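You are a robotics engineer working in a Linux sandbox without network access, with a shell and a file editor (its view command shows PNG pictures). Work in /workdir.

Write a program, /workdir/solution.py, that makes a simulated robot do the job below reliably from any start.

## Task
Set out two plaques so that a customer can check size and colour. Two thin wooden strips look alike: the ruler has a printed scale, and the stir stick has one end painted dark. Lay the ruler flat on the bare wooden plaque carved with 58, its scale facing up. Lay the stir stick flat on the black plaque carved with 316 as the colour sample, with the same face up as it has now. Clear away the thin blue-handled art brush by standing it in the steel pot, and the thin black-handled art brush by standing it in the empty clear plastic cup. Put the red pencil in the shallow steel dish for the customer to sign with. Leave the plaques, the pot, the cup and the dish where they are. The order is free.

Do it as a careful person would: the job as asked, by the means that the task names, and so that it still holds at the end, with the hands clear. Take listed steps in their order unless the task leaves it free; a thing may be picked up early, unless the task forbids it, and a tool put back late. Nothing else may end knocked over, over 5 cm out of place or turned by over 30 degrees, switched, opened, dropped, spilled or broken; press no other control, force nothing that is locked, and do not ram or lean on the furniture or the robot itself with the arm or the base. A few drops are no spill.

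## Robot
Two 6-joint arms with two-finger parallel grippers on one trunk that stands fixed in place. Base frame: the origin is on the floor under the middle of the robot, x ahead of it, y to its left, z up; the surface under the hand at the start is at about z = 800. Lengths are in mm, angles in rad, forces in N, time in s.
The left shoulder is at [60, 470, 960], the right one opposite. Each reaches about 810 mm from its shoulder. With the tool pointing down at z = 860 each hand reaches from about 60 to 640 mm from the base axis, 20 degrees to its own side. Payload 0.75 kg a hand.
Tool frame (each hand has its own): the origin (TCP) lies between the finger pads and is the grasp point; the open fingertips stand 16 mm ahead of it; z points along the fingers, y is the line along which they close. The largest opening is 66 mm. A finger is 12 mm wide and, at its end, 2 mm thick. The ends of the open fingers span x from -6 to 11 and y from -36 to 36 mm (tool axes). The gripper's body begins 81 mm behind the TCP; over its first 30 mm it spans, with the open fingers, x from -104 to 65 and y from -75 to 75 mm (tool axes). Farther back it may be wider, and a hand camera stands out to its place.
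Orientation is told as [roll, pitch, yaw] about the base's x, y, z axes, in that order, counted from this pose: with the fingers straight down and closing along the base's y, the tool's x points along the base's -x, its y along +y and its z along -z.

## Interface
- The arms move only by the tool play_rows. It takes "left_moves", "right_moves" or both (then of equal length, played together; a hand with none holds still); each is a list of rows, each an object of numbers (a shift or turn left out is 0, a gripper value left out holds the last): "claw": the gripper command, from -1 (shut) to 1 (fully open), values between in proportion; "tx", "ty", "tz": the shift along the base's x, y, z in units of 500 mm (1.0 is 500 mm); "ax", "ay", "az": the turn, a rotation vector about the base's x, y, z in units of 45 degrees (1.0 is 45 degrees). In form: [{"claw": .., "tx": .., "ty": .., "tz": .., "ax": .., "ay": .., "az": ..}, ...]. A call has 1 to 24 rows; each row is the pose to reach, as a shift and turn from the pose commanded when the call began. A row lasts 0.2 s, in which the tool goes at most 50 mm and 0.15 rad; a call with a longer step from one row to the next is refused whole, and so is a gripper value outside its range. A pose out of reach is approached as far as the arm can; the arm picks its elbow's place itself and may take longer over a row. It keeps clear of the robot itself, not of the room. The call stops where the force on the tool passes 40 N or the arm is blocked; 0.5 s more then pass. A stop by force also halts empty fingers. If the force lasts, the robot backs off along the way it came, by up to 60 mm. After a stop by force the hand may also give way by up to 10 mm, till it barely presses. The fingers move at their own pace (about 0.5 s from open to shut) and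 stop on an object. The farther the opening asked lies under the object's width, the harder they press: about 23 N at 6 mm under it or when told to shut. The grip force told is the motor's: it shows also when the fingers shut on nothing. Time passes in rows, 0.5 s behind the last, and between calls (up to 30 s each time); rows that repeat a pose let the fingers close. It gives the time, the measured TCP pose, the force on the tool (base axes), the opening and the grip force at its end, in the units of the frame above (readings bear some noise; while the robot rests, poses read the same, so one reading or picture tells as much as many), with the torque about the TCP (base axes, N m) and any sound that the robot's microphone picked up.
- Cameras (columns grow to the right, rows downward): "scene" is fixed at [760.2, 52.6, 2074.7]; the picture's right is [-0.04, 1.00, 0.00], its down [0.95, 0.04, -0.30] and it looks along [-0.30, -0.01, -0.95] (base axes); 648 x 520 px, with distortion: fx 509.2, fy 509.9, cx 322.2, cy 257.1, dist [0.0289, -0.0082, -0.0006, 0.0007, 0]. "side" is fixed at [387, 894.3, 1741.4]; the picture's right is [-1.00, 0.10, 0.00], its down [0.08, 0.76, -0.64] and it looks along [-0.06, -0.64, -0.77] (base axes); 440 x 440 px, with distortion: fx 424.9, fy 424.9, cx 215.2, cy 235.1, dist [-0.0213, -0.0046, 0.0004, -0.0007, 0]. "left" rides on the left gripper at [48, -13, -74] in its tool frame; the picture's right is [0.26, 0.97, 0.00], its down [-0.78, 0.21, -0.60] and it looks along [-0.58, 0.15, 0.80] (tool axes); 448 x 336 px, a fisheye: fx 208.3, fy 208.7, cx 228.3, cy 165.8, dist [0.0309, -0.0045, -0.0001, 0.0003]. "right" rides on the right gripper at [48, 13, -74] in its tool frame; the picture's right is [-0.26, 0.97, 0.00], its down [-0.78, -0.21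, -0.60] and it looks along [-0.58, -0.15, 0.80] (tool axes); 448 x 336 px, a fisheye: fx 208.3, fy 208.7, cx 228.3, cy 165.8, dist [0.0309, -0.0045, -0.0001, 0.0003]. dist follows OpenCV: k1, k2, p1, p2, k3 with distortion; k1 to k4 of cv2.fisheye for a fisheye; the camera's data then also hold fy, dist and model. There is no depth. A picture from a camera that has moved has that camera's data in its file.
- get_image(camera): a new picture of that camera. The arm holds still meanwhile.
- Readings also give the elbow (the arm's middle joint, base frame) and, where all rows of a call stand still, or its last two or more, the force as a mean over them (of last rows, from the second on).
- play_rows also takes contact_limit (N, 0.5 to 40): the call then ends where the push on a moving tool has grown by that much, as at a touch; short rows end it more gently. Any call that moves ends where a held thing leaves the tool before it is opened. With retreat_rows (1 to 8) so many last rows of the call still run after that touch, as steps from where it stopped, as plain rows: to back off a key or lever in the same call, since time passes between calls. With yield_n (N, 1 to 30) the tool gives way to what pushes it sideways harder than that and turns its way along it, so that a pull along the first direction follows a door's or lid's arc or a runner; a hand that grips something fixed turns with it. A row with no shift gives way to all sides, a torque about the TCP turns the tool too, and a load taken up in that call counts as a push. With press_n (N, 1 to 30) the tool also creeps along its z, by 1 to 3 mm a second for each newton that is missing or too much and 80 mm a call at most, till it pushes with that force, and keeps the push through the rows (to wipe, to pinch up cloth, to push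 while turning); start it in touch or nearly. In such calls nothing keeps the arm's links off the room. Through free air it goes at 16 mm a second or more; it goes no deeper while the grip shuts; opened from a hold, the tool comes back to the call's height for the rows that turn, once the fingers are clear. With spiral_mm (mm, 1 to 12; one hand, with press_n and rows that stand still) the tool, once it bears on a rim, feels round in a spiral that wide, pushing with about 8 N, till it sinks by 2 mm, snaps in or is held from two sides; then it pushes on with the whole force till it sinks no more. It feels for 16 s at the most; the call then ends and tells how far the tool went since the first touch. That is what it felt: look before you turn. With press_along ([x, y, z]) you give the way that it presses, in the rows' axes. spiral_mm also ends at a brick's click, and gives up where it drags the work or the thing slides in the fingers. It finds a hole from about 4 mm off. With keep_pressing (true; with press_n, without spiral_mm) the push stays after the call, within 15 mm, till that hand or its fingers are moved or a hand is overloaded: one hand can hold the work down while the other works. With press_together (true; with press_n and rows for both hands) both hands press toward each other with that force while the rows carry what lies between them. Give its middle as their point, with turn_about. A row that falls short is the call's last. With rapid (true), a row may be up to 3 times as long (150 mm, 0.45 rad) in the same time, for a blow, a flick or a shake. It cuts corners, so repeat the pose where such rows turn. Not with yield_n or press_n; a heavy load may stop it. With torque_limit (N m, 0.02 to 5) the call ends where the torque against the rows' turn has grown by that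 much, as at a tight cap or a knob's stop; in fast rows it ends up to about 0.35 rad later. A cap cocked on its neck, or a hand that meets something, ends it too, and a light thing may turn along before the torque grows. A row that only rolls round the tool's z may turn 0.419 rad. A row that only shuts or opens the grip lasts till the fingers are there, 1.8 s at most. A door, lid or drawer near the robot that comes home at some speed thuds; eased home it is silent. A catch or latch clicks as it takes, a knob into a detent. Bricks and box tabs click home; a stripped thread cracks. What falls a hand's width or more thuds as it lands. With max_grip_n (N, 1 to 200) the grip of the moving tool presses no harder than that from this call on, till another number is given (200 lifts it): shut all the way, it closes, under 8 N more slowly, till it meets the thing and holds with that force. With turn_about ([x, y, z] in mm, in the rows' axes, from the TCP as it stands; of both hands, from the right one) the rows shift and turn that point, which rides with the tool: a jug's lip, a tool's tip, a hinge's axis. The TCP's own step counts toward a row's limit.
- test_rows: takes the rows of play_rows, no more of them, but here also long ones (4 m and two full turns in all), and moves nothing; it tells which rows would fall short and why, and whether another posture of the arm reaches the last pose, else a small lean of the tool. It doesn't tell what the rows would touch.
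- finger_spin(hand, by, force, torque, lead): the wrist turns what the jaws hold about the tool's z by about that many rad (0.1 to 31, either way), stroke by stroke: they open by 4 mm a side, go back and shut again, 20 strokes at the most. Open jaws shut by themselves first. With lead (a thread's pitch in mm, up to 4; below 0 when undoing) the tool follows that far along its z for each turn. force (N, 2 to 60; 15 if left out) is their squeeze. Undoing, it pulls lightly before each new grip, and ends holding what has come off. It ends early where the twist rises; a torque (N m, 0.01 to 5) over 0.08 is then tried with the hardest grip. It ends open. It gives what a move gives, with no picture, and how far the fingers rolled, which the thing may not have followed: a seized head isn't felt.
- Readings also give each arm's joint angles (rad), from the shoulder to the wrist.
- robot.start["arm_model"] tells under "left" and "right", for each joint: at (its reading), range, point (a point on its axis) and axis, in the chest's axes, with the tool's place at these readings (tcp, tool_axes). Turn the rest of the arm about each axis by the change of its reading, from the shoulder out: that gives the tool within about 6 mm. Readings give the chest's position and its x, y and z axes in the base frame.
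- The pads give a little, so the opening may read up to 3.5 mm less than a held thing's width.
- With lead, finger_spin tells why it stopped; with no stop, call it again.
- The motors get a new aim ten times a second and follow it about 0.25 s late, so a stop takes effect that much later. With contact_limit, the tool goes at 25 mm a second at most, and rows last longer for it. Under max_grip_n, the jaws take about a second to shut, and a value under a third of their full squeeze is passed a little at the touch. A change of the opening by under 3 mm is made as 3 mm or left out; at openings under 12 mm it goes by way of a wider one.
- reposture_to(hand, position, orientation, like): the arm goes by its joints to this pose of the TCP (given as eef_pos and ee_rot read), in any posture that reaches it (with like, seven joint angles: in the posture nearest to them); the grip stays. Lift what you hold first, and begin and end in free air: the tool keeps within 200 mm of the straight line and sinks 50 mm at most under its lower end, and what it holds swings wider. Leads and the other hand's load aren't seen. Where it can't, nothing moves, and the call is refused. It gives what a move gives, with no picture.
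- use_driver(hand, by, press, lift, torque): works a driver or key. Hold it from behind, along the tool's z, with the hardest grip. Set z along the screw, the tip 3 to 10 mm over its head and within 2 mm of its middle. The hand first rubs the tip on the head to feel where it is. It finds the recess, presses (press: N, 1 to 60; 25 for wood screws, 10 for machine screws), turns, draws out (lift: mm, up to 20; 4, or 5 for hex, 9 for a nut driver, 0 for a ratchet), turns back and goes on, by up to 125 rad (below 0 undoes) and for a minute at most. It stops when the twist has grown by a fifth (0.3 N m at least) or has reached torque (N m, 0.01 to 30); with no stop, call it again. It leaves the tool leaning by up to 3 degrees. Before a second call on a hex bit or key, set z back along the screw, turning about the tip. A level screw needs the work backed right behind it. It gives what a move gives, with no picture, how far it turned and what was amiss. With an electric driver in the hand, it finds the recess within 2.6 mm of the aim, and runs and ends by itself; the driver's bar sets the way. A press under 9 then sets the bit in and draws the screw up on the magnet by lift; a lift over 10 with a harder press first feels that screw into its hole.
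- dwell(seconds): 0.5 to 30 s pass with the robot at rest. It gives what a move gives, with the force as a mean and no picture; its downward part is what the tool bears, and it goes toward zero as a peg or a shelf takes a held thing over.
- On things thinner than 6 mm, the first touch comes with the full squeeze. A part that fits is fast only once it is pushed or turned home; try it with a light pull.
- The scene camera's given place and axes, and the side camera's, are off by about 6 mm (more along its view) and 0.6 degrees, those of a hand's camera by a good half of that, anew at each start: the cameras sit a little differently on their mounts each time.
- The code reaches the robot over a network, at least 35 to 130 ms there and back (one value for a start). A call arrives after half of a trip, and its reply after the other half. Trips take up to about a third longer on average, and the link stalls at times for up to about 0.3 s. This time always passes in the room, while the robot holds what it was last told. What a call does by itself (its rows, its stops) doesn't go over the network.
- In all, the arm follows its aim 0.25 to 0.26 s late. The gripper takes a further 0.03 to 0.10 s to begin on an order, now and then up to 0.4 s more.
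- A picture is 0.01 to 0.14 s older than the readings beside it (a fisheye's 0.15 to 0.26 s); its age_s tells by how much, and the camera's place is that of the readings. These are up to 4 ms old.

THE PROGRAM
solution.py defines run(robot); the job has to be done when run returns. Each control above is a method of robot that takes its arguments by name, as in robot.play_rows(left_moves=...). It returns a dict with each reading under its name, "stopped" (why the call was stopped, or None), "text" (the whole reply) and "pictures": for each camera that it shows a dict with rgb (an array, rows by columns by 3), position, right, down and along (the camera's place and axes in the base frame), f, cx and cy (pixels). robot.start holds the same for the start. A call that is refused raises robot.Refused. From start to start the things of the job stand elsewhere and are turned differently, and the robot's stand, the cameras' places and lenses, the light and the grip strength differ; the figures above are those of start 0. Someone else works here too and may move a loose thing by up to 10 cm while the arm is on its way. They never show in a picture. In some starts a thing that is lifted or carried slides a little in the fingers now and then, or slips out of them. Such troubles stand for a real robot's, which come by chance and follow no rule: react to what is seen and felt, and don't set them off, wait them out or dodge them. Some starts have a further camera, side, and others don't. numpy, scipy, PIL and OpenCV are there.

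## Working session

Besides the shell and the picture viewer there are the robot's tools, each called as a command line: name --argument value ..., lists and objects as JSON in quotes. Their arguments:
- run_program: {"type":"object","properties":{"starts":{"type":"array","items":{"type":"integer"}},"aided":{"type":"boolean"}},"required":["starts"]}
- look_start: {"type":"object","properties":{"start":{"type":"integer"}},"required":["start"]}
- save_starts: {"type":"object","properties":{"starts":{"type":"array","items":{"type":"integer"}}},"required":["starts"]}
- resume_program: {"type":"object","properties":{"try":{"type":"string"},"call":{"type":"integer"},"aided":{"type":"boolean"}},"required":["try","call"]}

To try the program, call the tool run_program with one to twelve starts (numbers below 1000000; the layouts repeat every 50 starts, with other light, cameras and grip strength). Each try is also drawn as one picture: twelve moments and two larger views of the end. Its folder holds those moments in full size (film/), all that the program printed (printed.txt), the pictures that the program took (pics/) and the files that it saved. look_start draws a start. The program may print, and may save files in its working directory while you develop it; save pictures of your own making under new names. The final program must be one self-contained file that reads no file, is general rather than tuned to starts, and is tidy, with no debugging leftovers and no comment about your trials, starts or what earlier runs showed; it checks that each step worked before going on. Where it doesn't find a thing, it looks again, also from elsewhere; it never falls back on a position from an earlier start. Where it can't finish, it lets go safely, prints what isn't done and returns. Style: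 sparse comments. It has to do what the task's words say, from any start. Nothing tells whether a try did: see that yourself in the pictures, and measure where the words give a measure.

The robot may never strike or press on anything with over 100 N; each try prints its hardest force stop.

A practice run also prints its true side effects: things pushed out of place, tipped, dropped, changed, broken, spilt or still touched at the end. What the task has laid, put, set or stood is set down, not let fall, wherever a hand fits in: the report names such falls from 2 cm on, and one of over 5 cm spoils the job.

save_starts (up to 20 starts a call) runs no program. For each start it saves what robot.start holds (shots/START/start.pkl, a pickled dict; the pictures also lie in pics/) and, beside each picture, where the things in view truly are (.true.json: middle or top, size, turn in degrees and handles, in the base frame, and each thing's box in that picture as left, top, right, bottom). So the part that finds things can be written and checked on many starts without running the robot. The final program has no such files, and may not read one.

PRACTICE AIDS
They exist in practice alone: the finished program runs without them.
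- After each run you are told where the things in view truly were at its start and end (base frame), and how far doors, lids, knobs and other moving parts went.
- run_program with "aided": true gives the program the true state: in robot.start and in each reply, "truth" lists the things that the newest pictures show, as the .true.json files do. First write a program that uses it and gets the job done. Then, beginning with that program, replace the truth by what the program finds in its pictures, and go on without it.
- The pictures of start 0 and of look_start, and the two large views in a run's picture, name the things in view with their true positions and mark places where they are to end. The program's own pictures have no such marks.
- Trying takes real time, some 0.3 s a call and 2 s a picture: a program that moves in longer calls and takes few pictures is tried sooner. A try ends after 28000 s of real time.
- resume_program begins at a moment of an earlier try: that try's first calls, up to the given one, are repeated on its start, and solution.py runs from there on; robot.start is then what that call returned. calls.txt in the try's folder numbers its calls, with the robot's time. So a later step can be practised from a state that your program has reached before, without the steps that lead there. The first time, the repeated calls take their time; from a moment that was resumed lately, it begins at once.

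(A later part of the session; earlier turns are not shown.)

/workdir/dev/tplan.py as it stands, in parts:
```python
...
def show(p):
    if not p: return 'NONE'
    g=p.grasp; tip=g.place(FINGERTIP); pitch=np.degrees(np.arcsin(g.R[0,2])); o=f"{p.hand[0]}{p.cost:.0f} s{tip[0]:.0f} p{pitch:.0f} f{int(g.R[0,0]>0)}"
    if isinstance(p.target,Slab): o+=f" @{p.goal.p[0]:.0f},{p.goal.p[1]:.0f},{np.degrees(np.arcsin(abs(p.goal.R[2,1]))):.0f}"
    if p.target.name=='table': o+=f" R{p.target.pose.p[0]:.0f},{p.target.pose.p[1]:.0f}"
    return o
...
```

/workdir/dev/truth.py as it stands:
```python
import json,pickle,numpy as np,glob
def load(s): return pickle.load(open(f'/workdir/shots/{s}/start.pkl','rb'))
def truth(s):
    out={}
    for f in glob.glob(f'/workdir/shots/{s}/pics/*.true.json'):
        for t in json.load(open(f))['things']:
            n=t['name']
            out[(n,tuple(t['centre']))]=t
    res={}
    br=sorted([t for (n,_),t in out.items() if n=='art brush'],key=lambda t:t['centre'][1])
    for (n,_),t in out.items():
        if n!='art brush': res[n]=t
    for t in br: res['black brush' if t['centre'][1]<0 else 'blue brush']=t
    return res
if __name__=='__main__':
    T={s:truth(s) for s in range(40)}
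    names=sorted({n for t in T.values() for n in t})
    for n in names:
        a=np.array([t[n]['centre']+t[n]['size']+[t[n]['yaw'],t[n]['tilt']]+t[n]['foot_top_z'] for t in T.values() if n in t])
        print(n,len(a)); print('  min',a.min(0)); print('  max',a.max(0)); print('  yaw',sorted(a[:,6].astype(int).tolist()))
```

```bash
cd /workdir/dev; export OMP_NUM_THREADS=1; sed -i "s/    if p.target.name=='table': o+=/    if p.drag: return o+f' DRAG{p.entry.round()}'\n    if p.target.name=='table': o+=/; s/    if isinstance(p.target,Slab): o+=/    if isinstance(p.target,Slab) and not p.drag: o+=/" tplan.py; (python tplan.py $(seq 0 2 39) > /tmp/p0.txt 2>&1 & python tplan.py $(seq 1 2 39) > /tmp/p1.txt 2>&1; wait); cat /tmp/p0.txt /tmp/p1.txt | sort -n | sed -E 's/ f[01]//g' | cut -c1-170
```

```text
0 r3 s15 p0 @0,-10,14 | l4 s-15 p0 @-20,-10,14 | l0 s-12 p0 | l2 s45 p0 | r1 s45 p0 0.5s
1 r1 s0 p0 @0,10,7 | l2 s-15 p0 @0,-10,7 | l0 s12 p0 | l4 s45 p10 | r1 s45 p0 0.5s
2 r0 s0 p0 @0,0,7 | l6 s-15 p0 @-20,-10,21 | l1 s-25 p10 | l12 s-12 p0 R350,40 > r2 s45 p-10 | r1 s45 p0 1.0s
3 r17 s60 p0 @0,0,0 | l2 s-15 p0 @0,-10,7 | l1 s-12 p0 | l6 s45 p10 | r1 s45 p0 0.4s
4 r0 s0 p0 @0,0,0 | l3 s-15 p0 @0,-10,14 | l1 s12 p-10 | l11 s-12 p0 R290,40 > r1 s45 p0 | r1 s45 p0 0.8s
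5 r0 s0 p0 @0,0,7 | l7 s-30 p7 @-20,-10,14 | l0 s-12 p0 | l11 s-12 p0 R290,40 > r1 s45 p0 | r1 s45 p0 1.3s
6 r1 s0 p0 @0,0,7 | l15 s-45 p7 @-20,-10,21 | l3 s25 p-20 | r5 s55 p-20 | r1 s45 p0 0.4s
7 r0 s0 p0 @0,0,0 | l6 s-15 p7 @-20,-10,14 | l0 s12 p0 | l11 s25 p10 | r1 s45 p0 0.7s
8 r0 s0 p0 @0,0,0 | l6 s-15 p7 @-20,-10,14 | l0 s25 p0 | l13 s35 p20 | r1 s45 p-10 0.8s
9 r7 s0 p0 @0,-20,21 | l5 s15 p0 @-20,-10,14 | l0 s-12 p0 | l3 s45 p0 | r1 s45 p0 0.5s
10 r0 s0 p0 @0,0,0 | l2 s-15 p0 @0,-10,7 | l0 s-12 p0 | l2 s45 p0 | r1 s45 p0 0.4s
11 r2 s0 p0 @0,0,14 | l9 s-15 p7 @-20,-10,21 | l0 s12 p0 | l5 s45 p10 | r1 s45 p0 0.5s
12 r0 s0 p0 @0,0,0 | l3 s-15 p0 @-20,0,14 | l0 s-12 p0 | l4 s45 p10 | r1 s45 p0 0.5s
13 r1 s0 p0 @0,0,7 | l6 s-15 p7 @-20,-10,14 | l1 s12 p-10 | l13 s-12 p0 R320,40 > r1 s45 p0 | r1 s45 p0 0.7s
14 r0 s0 p0 @0,0,0 | l5 s-15 p0 @-20,-10,7 | l0 s-12 p0 | l2 s45 p0 | r2 s45 p0 0.7s
15 r1 s-15 p0 @0,0,0 | l5 s-15 p7 @-20,-10,14 | l0 s-12 p0 | l14 s35 p20 | r1 s45 p0 0.7s
16 r0 s0 p0 @0,0,0 | l1 s15 p0 @0,0,7 | l0 s-12 p0 | l10 s45 p10 | r2 s45 p-10 0.6s
17 r2 s0 p0 @0,-10,14 | l2 s-15 p0 @0,-10,7 | l0 s-12 p0 | l2 s45 p10 | r1 s45 p0 0.4s
18 r16 s-90 p0 @0,-10,7 | l4 s15 p0 @-20,0,14 | l0 s12 p0 | l12 s-12 p0 R320,40 > r1 s45 p0 | r1 s45 p0 0.6s
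19 r1 s0 p0 @0,0,7 | l7 s-15 p0 @-20,-10,21 | l3 s25 p-10 | l12 s-12 p0 R350,40 > r2 s45 p-10 | r1 s45 p-10 0.9s
20 r0 s0 p0 @0,0,0 | l5 s-15 p0 @-20,0,14 | r11 s-12 p0 R320,-20 > l0 s12 p0 | l12 s-12 p0 R320,40 > r1 s45 p0 | r1 s45 p0 0.9s
21 r0 s0 p0 @0,0,7 | l3 s15 p0 @0,-10,14 | l0 s12 p0 | l3 s45 p10 | r2 s45 p0 0.5s
22 r0 s0 p0 @0,0,0 | l4 s0 p0 @-20,-10,14 | l6 s25 p20 | l4 s45 p10 | r1 s45 p0 0.6s
23 r0 s0 p0 @0,0,0 | l3 s-15 p0 @-20,0,14 | l0 s12 p0 | l6 s35 p10 | r1 s45 p-10 0.5s
24 r2 s0 p0 @0,10,14 | l10 s-30 p7 @-20,-10,21 | l3 s25 p-20 | l12 s-12 p0 R350,40 > r1 s45 p-10 | r1 s45 p0 0.6s
25 r1 s0 p0 @0,0,7 | l6 s-15 p0 @-20,-10,21 | l10 s50 p-30 | l12 s-12 p0 R350,40 > r2 s45 p-10 | r1 s45 p0 0.9s
26 r3 s0 p0 @0,10,14 | l6 s-15 p0 @-20,-10,21 | l3 s-25 p20 | l12 s-12 p0 R350,40 > r2 s45 p-10 | r1 s45 p0 1.3s
27 r2 s-30 p0 @0,0,0 | l2 s-15 p0 @0,-10,7 | l1 s-12 p10 | l2 s45 p0 | r1 s45 p0 0.4s
28 r7 s0 p0 @0,-20,21 | l4 s-15 p0 @-20,-10,14 | l0 s-12 p0 | l4 s45 p10 | r2 s45 p-20 0.8s
29 r1 s0 p0 @0,0,7 | l4 s-15 p0 @20,10,14 | l0 s12 p0 | l1 s45 p0 | r1 s45 p0 0.4s
30 r1 s0 p0 @0,0,7 | l9 s-30 p7 @-20,-10,21 | l2 s-25 p20 | l12 s-12 p0 R350,40 > r1 s45 p-10 | r1 s45 p0 1.3s
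31 r0 s0 p0 @0,0,0 | l6 s15 p-7 @-20,-10,14 | l1 s25 p0 | r14 s65 p-30 | r1 s45 p0 0.5s
32 r0 s0 p0 @0,0,0 | l6 s-15 p0 @-20,-10,21 | l2 s-25 p10 | l12 s-12 p0 R320,40 > r1 s45 p0 | r1 s45 p0 1.3s
33 r0 s0 p0 @0,0,0 | l3 s-15 p0 @-20,0,14 | l1 s-12 p0 | r3 s45 p-20 | r1 s45 p0 0.8s
34 r1 s0 p0 @0,10,7 | l3 s-15 p0 @-20,0,14 | l1 s-12 p10 | l13 s12 p10 R320,40 > r1 s45 p0 | r1 s45 p0 0.7s
35 r1 s-15 p0 @0,0,0 | l3 s-15 p0 @0,-10,14 | l1 s12 p-10 | l8 s35 p10 | r1 s45 p0 0.6s
36 r1 s0 p0 @0,0,7 | l7 s15 p0 @-20,-10,21 | l1 s25 p0 | l12 s-12 p0 R350,40 > r2 s45 p-10 | r1 s45 p0 1.0s
37 r1 s0 p0 @0,10,7 | l4 s-15 p0 @-20,-10,14 | l0 s-12 p0 | l6 s35 p10 | r1 s45 p0 0.5s
38 r4 s0 p0 @0,0,0 | l6 s-15 p7 @-20,-10,14 | l0 s-12 p0 | l12 s-12 p0 R320,40 > r1 s45 p0 | r1 s45 p0 0.7s
39 r0 s0 p0 @0,0,0 | l9 s-30 p7 @-20,-10,21 | l0 s-12 p0 | r7 s55 p-30 | r1 s45 p0 0.7s
```

```bash
cd /workdir; ls; ls dev src; wc -l src/*.py; cat src/g_job.py
```

```text
dev
pics
runs
shots
solution.py
src
start0
view
dev:
boot.pkl
boot.py
build.py
c1.py
c2.py
ch.py
ev.py
exp1.py
exp2.py
fing.py
fing2.py
fit2.py
fitpost.py
fr.py
gr.py
hy.py
m.py
mont.py
mv.py
ortho.py
piv.py
post.pkl
post2.pkl
prof.py
replay.py
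shapes.py
shapes2.py
snap.py
sol.py
src_old
t2.py
tplan.py
tr.py
trace.py
truth.py
tsearch.py
tw.py
tw2.py
tw3.py
v1.py
v2.py

src:
a_geometry.py
b_things.py
c_search.py
d_world.py
e_plan.py
f_arm.py
g_job.py
  231 src/a_geometry.py
  232 src/b_things.py
  191 src/c_search.py
  329 src/d_world.py
  286 src/e_plan.py
  101 src/f_arm.py
  259 src/g_job.py
 1629 total
# ---------------------------------------------------------------- the job

TARGETS = {"ruler": "bare plaque", "stir stick": "black plaque", "pencil": "dish", "blue brush": "pot", "black brush": "cup"}
LOOKOUTS = [(hand, Pose([x, -y * side, 1090], DOWN)) for x, y in ((280, 400), (330, 150)) for hand, side in SIDE.items()]
MOST_SETBACKS = 7


class Job:
    def __init__(self, robot):
        self.robot = robot
        start = robot.start
        self.world = World({hand: read_pose(start, hand).inverse() @ View(start["pictures"][hand]).pose for hand in SIDE})
        self.things = self.world.things
        self.targets = {self.things[name]: self.things[target] for name, target in TARGETS.items()}
        self.arms = {hand: Arm(robot, self.world, hand) for hand in SIDE}
        self.planner = Planner(self.world)
        self.top = None
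        self.last_seen = {}
        self.practised, self.delivered, self.handled, self.sought = set(), set(), set(), set()

    # ------------------------------------------------------------ looking

    def picture(self, camera):
        view = View(self.robot.get_image(camera=camera)["pictures"][camera])
        if camera in SIDE:
            self.world.moved(camera, view.pose @ self.world.mounts[camera].inverse())
        return view

    def look(self, camera):
        return self.world.look(camera, self.picture(camera))

    def find(self, things, camera, view, top, shown=None):
        """Searches a picture for the things and checks their outlines; those that aren't there lose their pose."""
        found = top.long_things([thing for thing in things if not isinstance(thing, Vessel)], shown)
        for thing in things:
            score, *place = top.vessel(thing) if isinstance(thing, Vessel) else found[thing.name]
            thing.pose, thing.settled = None, False
            if score > 0.35:
                self.world.put(thing, place, self.world.seat(thing, place) if thing in self.handled else FLAT)
        seen = self.world.look(camera, view) if things else None
        for thing in things:
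            if seen[thing.name].refutes(0.45, 8):
                thing.pose = None

    def trace(self, thing, view):
        """Tells from what has changed since a thing was last seen whether it is in its place now, or where else."""
        target, now, share = self.targets[thing], self.top.view, 0
        earlier, footprint = self.last_seen[thing]
        if target.pose:
            poses = target.pose @ target.resting_poses(thing)
            shares = now.changes(earlier, poses.place(thing.balls()[0][4:] * [1, 0.6, 1])).mean(-1)
            share, resting = shares.max(), poses[shares.argmax()]
        if share < 0.6 or thing not in self.delivered:
            shown = np.maximum(now.changes(earlier, self.top.points(TABLE + 3)), footprint)
            self.find([thing], "scene", view, self.top, shown)
        if share >= 0.6 and (thing in self.delivered or not thing.pose or target.holds(thing)):
            thing.pose, thing.settled = resting, True
            self.delivered.add(thing)
        else:
            self.delivered.discard(thing)

    def survey(self):
        """Brings what is known of every thing up to date, with the arms out of the scene camera's way."""
        self.park()
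        world, view = self.world, self.picture("scene")
        seen = world.look("scene", view)
        self.top = TopView(world.true_view("scene", view))
        astray = [thing for thing in [*self.targets.values(), *self.targets]
                  if thing not in world.held.values() and not is_there(seen, thing, 0.7)]
        for axis, name in enumerate(("near edge", "side edge")):
            border = None if self.things[name].pose else self.top.border(axis)
            if border:
                world.put(self.things[name], border[0])
                self.things[name].length = border[1]
        self.find([thing for thing in astray if thing not in self.last_seen], "scene", view, self.top)
        for thing in astray:
            if thing in self.last_seen:
                self.trace(thing, view)
        for thing in self.targets:
            if thing.pose and not thing.settled:
                self.last_seen[thing] = view, thing.distance(self.top.points(TABLE + 3)) < 28
        if set(self.lost()) - self.sought and not any(world.held.values()):
            self.look_around()
        self.sought = set(self.lost())

    def lost(self):
        return [thing for thing in [*self.targets.values(), *self.targets] if not thing.pose]

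    def look_around(self):
        for hand, lookout in LOOKOUTS:
            if self.lost():
                self.travel(self.arms[hand], lookout, 66)
                view = self.picture(hand)
                self.world.look(hand, view)
                top = TopView(self.world.true_view(hand, view))
                shown = self.world.sight(hand, top.view)(top.points(TABLE).reshape(-1, 3)).reshape(top.seen.shape)
                self.find(self.lost(), hand, view, top, shown)
                self.park()

    def confirm(self, hand, thing):
        state = self.world.state()
        self.world.loosen(thing.name, [2, 2, 0.005])
        if not is_there(self.look(hand), thing, 0.6):
            self.world.restore(state)
            raise Setback(f"the {thing.name} is not where it was")

    def check_delivery(self, hand, target):
        thing, seen = self.world.held[hand], self.look(hand)
        if target in self.targets.values():
            if seen[thing.name].refutes(0.35, 8) or seen[thing.name, "ends"].refutes(0.25, 3):
                raise Setback(f"the {thing.name} has shifted in the fingers")
            if seen[target.name].refutes(0.35, 15) or self.look("scene")[target.name].refutes(0.35, 6):
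                raise Setback(f"the {target.name} is not where it was")

    # ------------------------------------------------------------ moving

    def travel(self, arm, pose, opening=None):
        stops = self.planner.route(arm.hand, pose, max(arm.opening, opening or 0))
        arm.follow(stops, 28 if self.world.held[arm.hand] else 42, opening)

    def park(self):
        for hand, arm in self.arms.items():
            if not arm.is_at(PARKED[hand], 30):
                self.travel(arm, PARKED[hand], None if self.world.held[hand] else 66)

    def approach(self, plan, opening):
        """Comes down on a thing step by step, looking at it on the way, until the fingertips touch."""
        arm, thing = self.arms[plan.hand], plan.thing

        def above(height):
            return (thing.pose @ plan.grasp).shifted(height * UP)

        if plan.hand not in self.practised:
            self.travel(arm, raised(plan.hand, above(0), TABLE + 220), jaw_gap(thing))
            self.confirm(plan.hand, thing)
            self.practised.add(plan.hand)
        self.travel(arm, raised(plan.hand, above(0), above(HOVER).p[2]), opening)
        self.confirm(plan.hand, thing)
        arm.settle(above(35), 4)
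        for _ in range(3):
            arm.settle(above(11), 1.3)
            self.confirm(plan.hand, thing)
            if arm.is_at(above(11), 2.2):
                break
        self.handled.add(thing)
        arm.touch(above(0))

    def drag(self, plan):
        arm = self.arms[plan.hand]
        self.approach(plan, 0)
        arm.follow([arm.tool] + between(arm.tool, arm.tool.shifted(plan.entry), 10), step=4, pressing=True, press_n=4)
        arm.slide(arm.tool.shifted(45 * UP), 10)

    def pick(self, plan):
        arm, thing = self.arms[plan.hand], plan.thing
        self.approach(plan, jaw_gap(thing))
        arm.set_opening(0)
        if not 0.45 * thing.width < arm.opening < thing.width + 4:
            raise Setback(f"the fingers did not get hold of the {thing.name}")
        self.world.take(plan.hand, thing)
        arm.slide(arm.tool.shifted(35 * UP), 10)
        self.look(plan.hand)

    def deliver(self, plan):
        hand, thing, target = plan.hand, plan.thing, plan.target
        arm, world = self.arms[hand], self.world

        def on_way(share):
            return target.pose @ plan.goal.shifted(share * plan.entry) @ world.grip(hand).inverse()

        self.travel(arm, on_way(1))
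        self.check_delivery(hand, target)
        if isinstance(target, Vessel):
            arm.settle(on_way(1), 3)
            arm.settle(on_way(0.4), 3)
            self.check_delivery(hand, target)
            arm.settle(on_way(0.12), 2, tries=3)
            arm.settle(on_way(0), 2.5, tries=2)
        else:
            arm.settle(on_way(0.4), 3)
            arm.settle(on_way(0), 1.5, tries=3)
        self.let_go(arm)
        if target in self.targets.values():
            thing.settled = True
            self.delivered.add(thing)
        else:
            world.put(thing, [*thing.pose.p[:2], thing.pose.yaw])
        arm.slide(arm.tool.shifted(-50 * arm.tool.R[:, 2]), 12)

    def let_go(self, arm):
        thing, self.world.held[arm.hand] = self.world.held[arm.hand], None
        arm.set_opening(thing.width + (11 if isinstance(thing, Slab) else 20))

    def back_off(self):
        """After a setback: frees the fingers of whatever they have caught, and lifts the hands."""
        for hand, arm in self.arms.items():
            if arm.tool.p[2] < TABLE + 250:
                if not self.world.held[hand] and arm.opening > 2:
                    arm.set_opening(arm.opening + 10 * arm.squeezing)
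                arm.slide(raised(hand, arm.tool, arm.tool.p[2] + 60), 10)

    # ------------------------------------------------------------ deciding

    def next_plan(self):
        planner = self.planner
        for hand, thing in self.world.held.items():
            if thing:
                target = self.targets[thing]
                again = target.pose and planner.setbacks[thing] in (1, 3)
                return again and planner.onward(hand, target) or planner.set_down(hand, self.top, shoulder(hand) * [6, 0.7, 0.8])
        waiting = [thing for thing, target in self.targets.items()
                   if thing.pose and target.pose and not thing.settled and planner.setbacks[thing] < MOST_SETBACKS]
        plans = []
        for thing in sorted(waiting, key=lambda thing: planner.setbacks[thing] // 3):
            plans.append(planner.plan(thing, self.targets[thing], self.top))
            if plans[-1] and plans[-1].cost < 22:
                break
        return cheapest(plans)

    def carry_out(self, plan):
        if plan.drag:
            return self.drag(plan)
        if not self.world.held[plan.hand]:
            self.pick(plan)
            plan = self.planner.onward(plan.hand, plan.target) or self.planner.set_down(plan.hand, self.top, plan.thing.pose.p)
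        if not plan:
            raise Setback("there is nowhere to take what the hand holds")
        self.deliver(plan)

    def work(self):
        troubled = False
        for _ in range(40):
            plan = None
            try:
                if troubled:
                    self.back_off()
                self.survey()
                plan, troubled = self.next_plan(), False
                if not plan:
                    break
                self.carry_out(plan)
            except Setback as setback:
                print(f"Trying again: {setback}.")
                self.planner.setbacks[plan and plan.thing] += 1
                troubled = True


def is_there(seen, thing, share):
    return seen[thing.name].confirms(share, 8) and not seen[thing.name, "ends"].refutes(0.25, 3)


def run(robot):
    job = Job(robot)
    job.work()
    for thing, target in job.targets.items():
        if not thing.settled:
            print(f"Not done: the {thing.name} is not in its place at the {target.name}.")
```

```bash
cd /workdir; cat src/f_arm.py; cat dev/trace.py; cat dev/build.py
```

```text
# ---------------------------------------------------------------- moving an arm

def read_pose(reply, hand):
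    return Pose(reply[f"{hand}_eef_pos"], Rotation.from_euler("xyz", reply[f"{hand}_ee_rot"]).as_matrix() @ DOWN)


class Arm:
    """Takes the tool to true poses, making up for the joints' offsets, sag and friction."""

    def __init__(self, robot, world, hand):
        self.robot, self.world, self.hand = robot, world, hand
        self.read(robot.start)
        self.start_anew()

    def start_anew(self):
        self.aim = self.command = self.world.joints(self.hand)
        self.sag, self.way = np.zeros(6), np.zeros(6)

    def read(self, reply):
        self.squeezing = reply[f"{self.hand}_grip_force"] > 5
        self.world.openings[self.hand] = reply[f"{self.hand}_opening"]
        self.world.moved(self.hand, read_pose(reply, self.hand))

    @property
    def tool(self):
        return self.world.tool(self.hand)

    @property
    def opening(self):
        return self.world.openings[self.hand]

    def friction(self, joints):
        """How far each joint trails its command; the shoulder's friction grows with its load."""
        reach = norm((skeleton(self.hand, joints)[1] - shoulder(self.hand))[:2])
        return np.radians([0.17, 0.22 + 0.0015 * reach, 0.35, 0.15, 0.2, 0.2])

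    def play(self, commands, opening=None, **options):
        for first in range(0, len(commands), 24):
            start, rows = tool_at(self.hand, self.command), []
            for joints in commands[first:first + 24]:
                twist = start.twist_to(tool_at(self.hand, joints)) / np.repeat([500, np.pi / 4], 3)
                rows.append(dict(zip(("tx", "ty", "tz", "ax", "ay", "az"), twist.tolist())))
            if opening is not None:
                rows[0]["claw"] = float(np.clip(opening / 33 - 1, -1, 1))
            try:
                reply = self.robot.play_rows(**{f"{self.hand}_moves": rows}, **options)
            except self.robot.Refused as refusal:
                raise Setback(f"the {self.hand} arm refused a move: {refusal}") from refusal
            self.command = joints
            self.read(reply)
            if reply["stopped"]:
                self.start_anew()
            thing = self.world.held[self.hand]
            if thing and (self.opening < 0.45 * thing.width or "left the tool" in (reply["stopped"] or "")):
                self.world.held[self.hand] = None
                raise Setback(f"the {thing.name} slipped out of the fingers")
            if reply["stopped"]:
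                raise Setback(f"the {self.hand} arm was stopped: {reply['stopped']}")

    def follow(self, poses, step=20, opening=None, pressing=False, **options):
        stops = [self.command]
        self.aim = self.aim if pressing else self.world.joints(self.hand)
        for pose in poses:
            aim = self.world.reading_for(self.hand, pose)
            self.way = np.where(np.abs(aim - self.aim) > 0.003, np.sign(aim - self.aim), self.way)
            self.aim = aim
            stops.append(aim + self.sag + self.way * self.friction(aim))
        self.play(np.vstack([sweep(self.hand, stops, step, step / 330), stops[-1]]), opening, **options)
        if not pressing:
            self.sag = self.sag + self.aim - self.world.joints(self.hand)

    def slide(self, pose, step=20):
        self.follow(between(self.tool, pose, 30), step)

    def is_at(self, pose, tolerance):
        twist = self.tool.twist_to(pose)
        return (norm(twist[:2]) < tolerance and abs(twist[2]) < 1.5 * tolerance and norm(twist[3:]) < tolerance / 110)

    def settle(self, pose, tolerance, tries=5):
        for _ in range(tries):
            if not self.is_at(pose, tolerance):
                self.slide(pose)

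    def touch(self, pose):
        """Goes down to the pose and on until the hand stays behind, then takes the push off again."""
        depth = 1.5
        for _ in range(5):
            before = self.tool.p[2]
            self.follow([pose.shifted(-depth * UP)], step=6, pressing=True)
            gap = self.tool.p[2] - pose.p[2]
            if gap < -2 or gap + depth > 2.2 and (gap < 1.2 or before - self.tool.p[2] < 0.5):
                break
            depth += np.clip(gap + 1, 2, 5)
        self.way = np.zeros(6)
        self.aim = self.world.reading_for(self.hand, Pose([*pose.p[:2], self.tool.p[2] + 1], pose.R))
        self.play([self.aim + self.sag] * 2)

    def set_opening(self, opening):
        self.play([self.command] * 3, opening)




# ======== development tracing
import pickle, time, traceback
np.set_printoptions(linewidth=250, suppress=True, precision=1)
_LOG, _CALLS, _STATE = [], [], {}
_TN = {'pot': 'brush pot', 'cup': 'mixing cup', 'dish': 'steel parts dish', 'blue brush': 'art brush', 'black brush': 'art brush'}
def _log(*a): _LOG.append(f"[{len(_CALLS)}] " + ' '.join(map(str, a)))
class _Proxy:
    def __init__(s, r): s._r = r; s.start = r.start; s.Refused = r.Refused
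    def __getattr__(s, n):
        def f(**k):
            r = getattr(s._r, n)(**k); _CALLS.append((n, k, r)); _STATE['r'] = r
            if n == 'play_rows':
                _STATE['move'] = r
                for l in r['text'].split('\n'):
                    if not l.startswith(('clock', 'left', 'right', 'chest', 'truth', 'taken')) and l.strip(): _log('TEXT', l[:300])
            return r
        return f
def _truth(t):
    T = [x for x in _STATE.get('r', {}).get('truth', []) if x['name'] == _TN.get(t.name, t.name)]
    return min(T, key=lambda x: norm(np.array(x['centre']) - t.pose.p), default=None)
def _wrap(cls, name, after=None, before=None):
    old = getattr(cls, name)
    def new(s, *a, **k):
        if before: before(s, *a, **k)
        r = old(s, *a, **k)
        if after: after(s, r, *a, **k)
        return r
    setattr(cls, name, new)
def _b_look(w, cam, v, *a, **k): _STATE['tool'] = {h: w.tool(h) for h in SIDE}
def _a_look(w, r, cam, v, *a, **k):
    o = ''
    for h in SIDE:
        if h == cam:
            d = _STATE['tool'][h].twist_to(w.tool(h)); o += f" d{h[0]} {d[:3]}{np.degrees(d[3:])}"
        t = w.held[h]
        if t and h == cam:
            g = w.x[w.at[h, 'grip']]; o += f" grip {g[:3]}{np.degrees(g[3:])}"; x = _truth(t)
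            if x: o += f" est-true {t.pose.place([0, 0, t.height / 2]) - x['centre']} tilt {np.degrees(np.arcsin(t.pose.R[2, 0])):.0f}/{x['tilt']} yaw {np.degrees(np.arctan2(t.pose.R[1, 0], t.pose.R[0, 0])):.0f}/{x['yaw']}"
    _log('look', cam, ' '.join(f"{(n if isinstance(n, str) else 'e').replace(' ', '')[:7]}:{x.found:.0f}/{x.expected:.0f}" for n, x in r.items() if x.expected), o)
    if 'search' in _STATE and r['all'].expected:
        s, (off, firm) = _STATE['search']; im = cv2.resize(v.rgb.astype(np.uint8), None, fx=2, fy=2, interpolation=cv2.INTER_CUBIC)
        for u, a in zip(s.pixels, firm * (np.abs(off) < 1.6 * s.noise)): cv2.circle(im, tuple(((u + .5) * 2 - .5).round().astype(int).tolist()), 1, (0, 255, 0) if a > .3 else (255, 0, 0), -1)
        _STATE.setdefault('ims', {})[len(_CALLS)] = cv2.imencode('.jpg', im[..., ::-1])[1]
_wrap(World, 'look', _a_look, _b_look)
_wrap(EdgeSearch, 'nearest_edges', lambda s, r, *a: _STATE.update(search=(s, r)))
def _a_follow(a, r, poses, *x, **k):
    d = poses[-1].twist_to(a.tool); m = _STATE['move']
    _log(' move', a.hand[0], 'P' if k.get('pressing') else '', poses[-1].p.round(), 'err', d[:3], np.degrees(d[3:]), 'F', m[a.hand + '_force'], 'o', a.opening, 't', m['clock'])
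_wrap(Arm, 'follow', _a_follow)
_wrap(Arm, 'set_opening', lambda a, r, o: _log(' jaws', o, '->', a.opening, _STATE['move'][a.hand + '_grip_force'], a.tool.p, _STATE['move']['text'][-90:].replace('\n', ' ') if 'ound' in _STATE['move']['text'] else ''))
def _show(p):
    g = p.grasp
    return f"{p.thing.name}>{p.target.name} {p.hand} cost {p.cost:.0f} spot {g.place(FINGERTIP)[0]:.0f} pitch {np.degrees(np.arcsin(g.R[0, 2])):.0f} flip {int(g.R[0, 0] > 0)} goal {p.goal.p}"
_wrap(Job, 'pick', before=lambda j, p, *a: _log('PICK', _show(p)))
_wrap(Job, 'deliver', before=lambda j, p: _log('DELIVER', _show(p)))
_wrap(Job, 'drag', before=lambda j, p: _log('DRAG', _show(p), p.entry))
_wrap(TopView, 'long_things', lambda t, r, *a: r and _log('FOUND', {k: np.round(v, 2).tolist() for k, v in r.items()}))
_wrap(TopView, 'vessel', lambda t, r, v: _log('FOUND', v.name, np.round(r, 2).tolist()))
_wrap(View, 'changes', lambda v, r, e, p: p.shape[1] < 100 and _STATE.setdefault('shares', []).append(f"{r.mean(-1).max():.2f}"))
_wrap(World, 'seat', lambda w, r, t, p: _log('SEAT', t.name, r.p[2].round(1), np.degrees(turn_of(r.R))))
def _a_survey(j, r, *a, **k):
    o = []
    for t in j.things.values():
        x = t.pose and _truth(t)
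        if x: o.append(f"{t.name[:7]}{'*' * t.settled} {(t.pose.p[:2] - x['centre'][:2]).round()}")
        elif not t.pose: o.append(t.name + ' LOST')
    _log('SURVEY', ' '.join(o), 'shares', *_STATE.pop('shares', []))
_wrap(Job, 'survey', _a_survey)
_init = Setback.__init__
def _sb(s, *a): _init(s, *a); _log('SETBACK', *a)
Setback.__init__ = _sb
_run = run
def run(robot):
    t0 = time.process_time()
    try:
        _run(_Proxy(robot))
    except Exception:
        _log(traceback.format_exc()); print(traceback.format_exc())
    finally:
        _log('cpu', time.process_time() - t0)
        open('log.txt', 'w').write('\n'.join(_LOG) + '\n')
        pickle.dump((robot.start, _CALLS, _STATE.get('ims')), open('calls.pkl', 'wb'))
import glob,sys
def text(upto='z',extra=None):
    s=''.join(open(f).read() for f in sorted(glob.glob('/workdir/src/*.py')) if f.split('/')[-1][0]<=upto)
    return s+(open(extra).read() if extra else '')
if __name__=='__main__':
    s=text('z',sys.argv[1] if len(sys.argv)>1 else None).rstrip()+'\n'
    open('/workdir/solution.py','w').write(s); open('/workdir/dev/sol.py','w').write(text())
```

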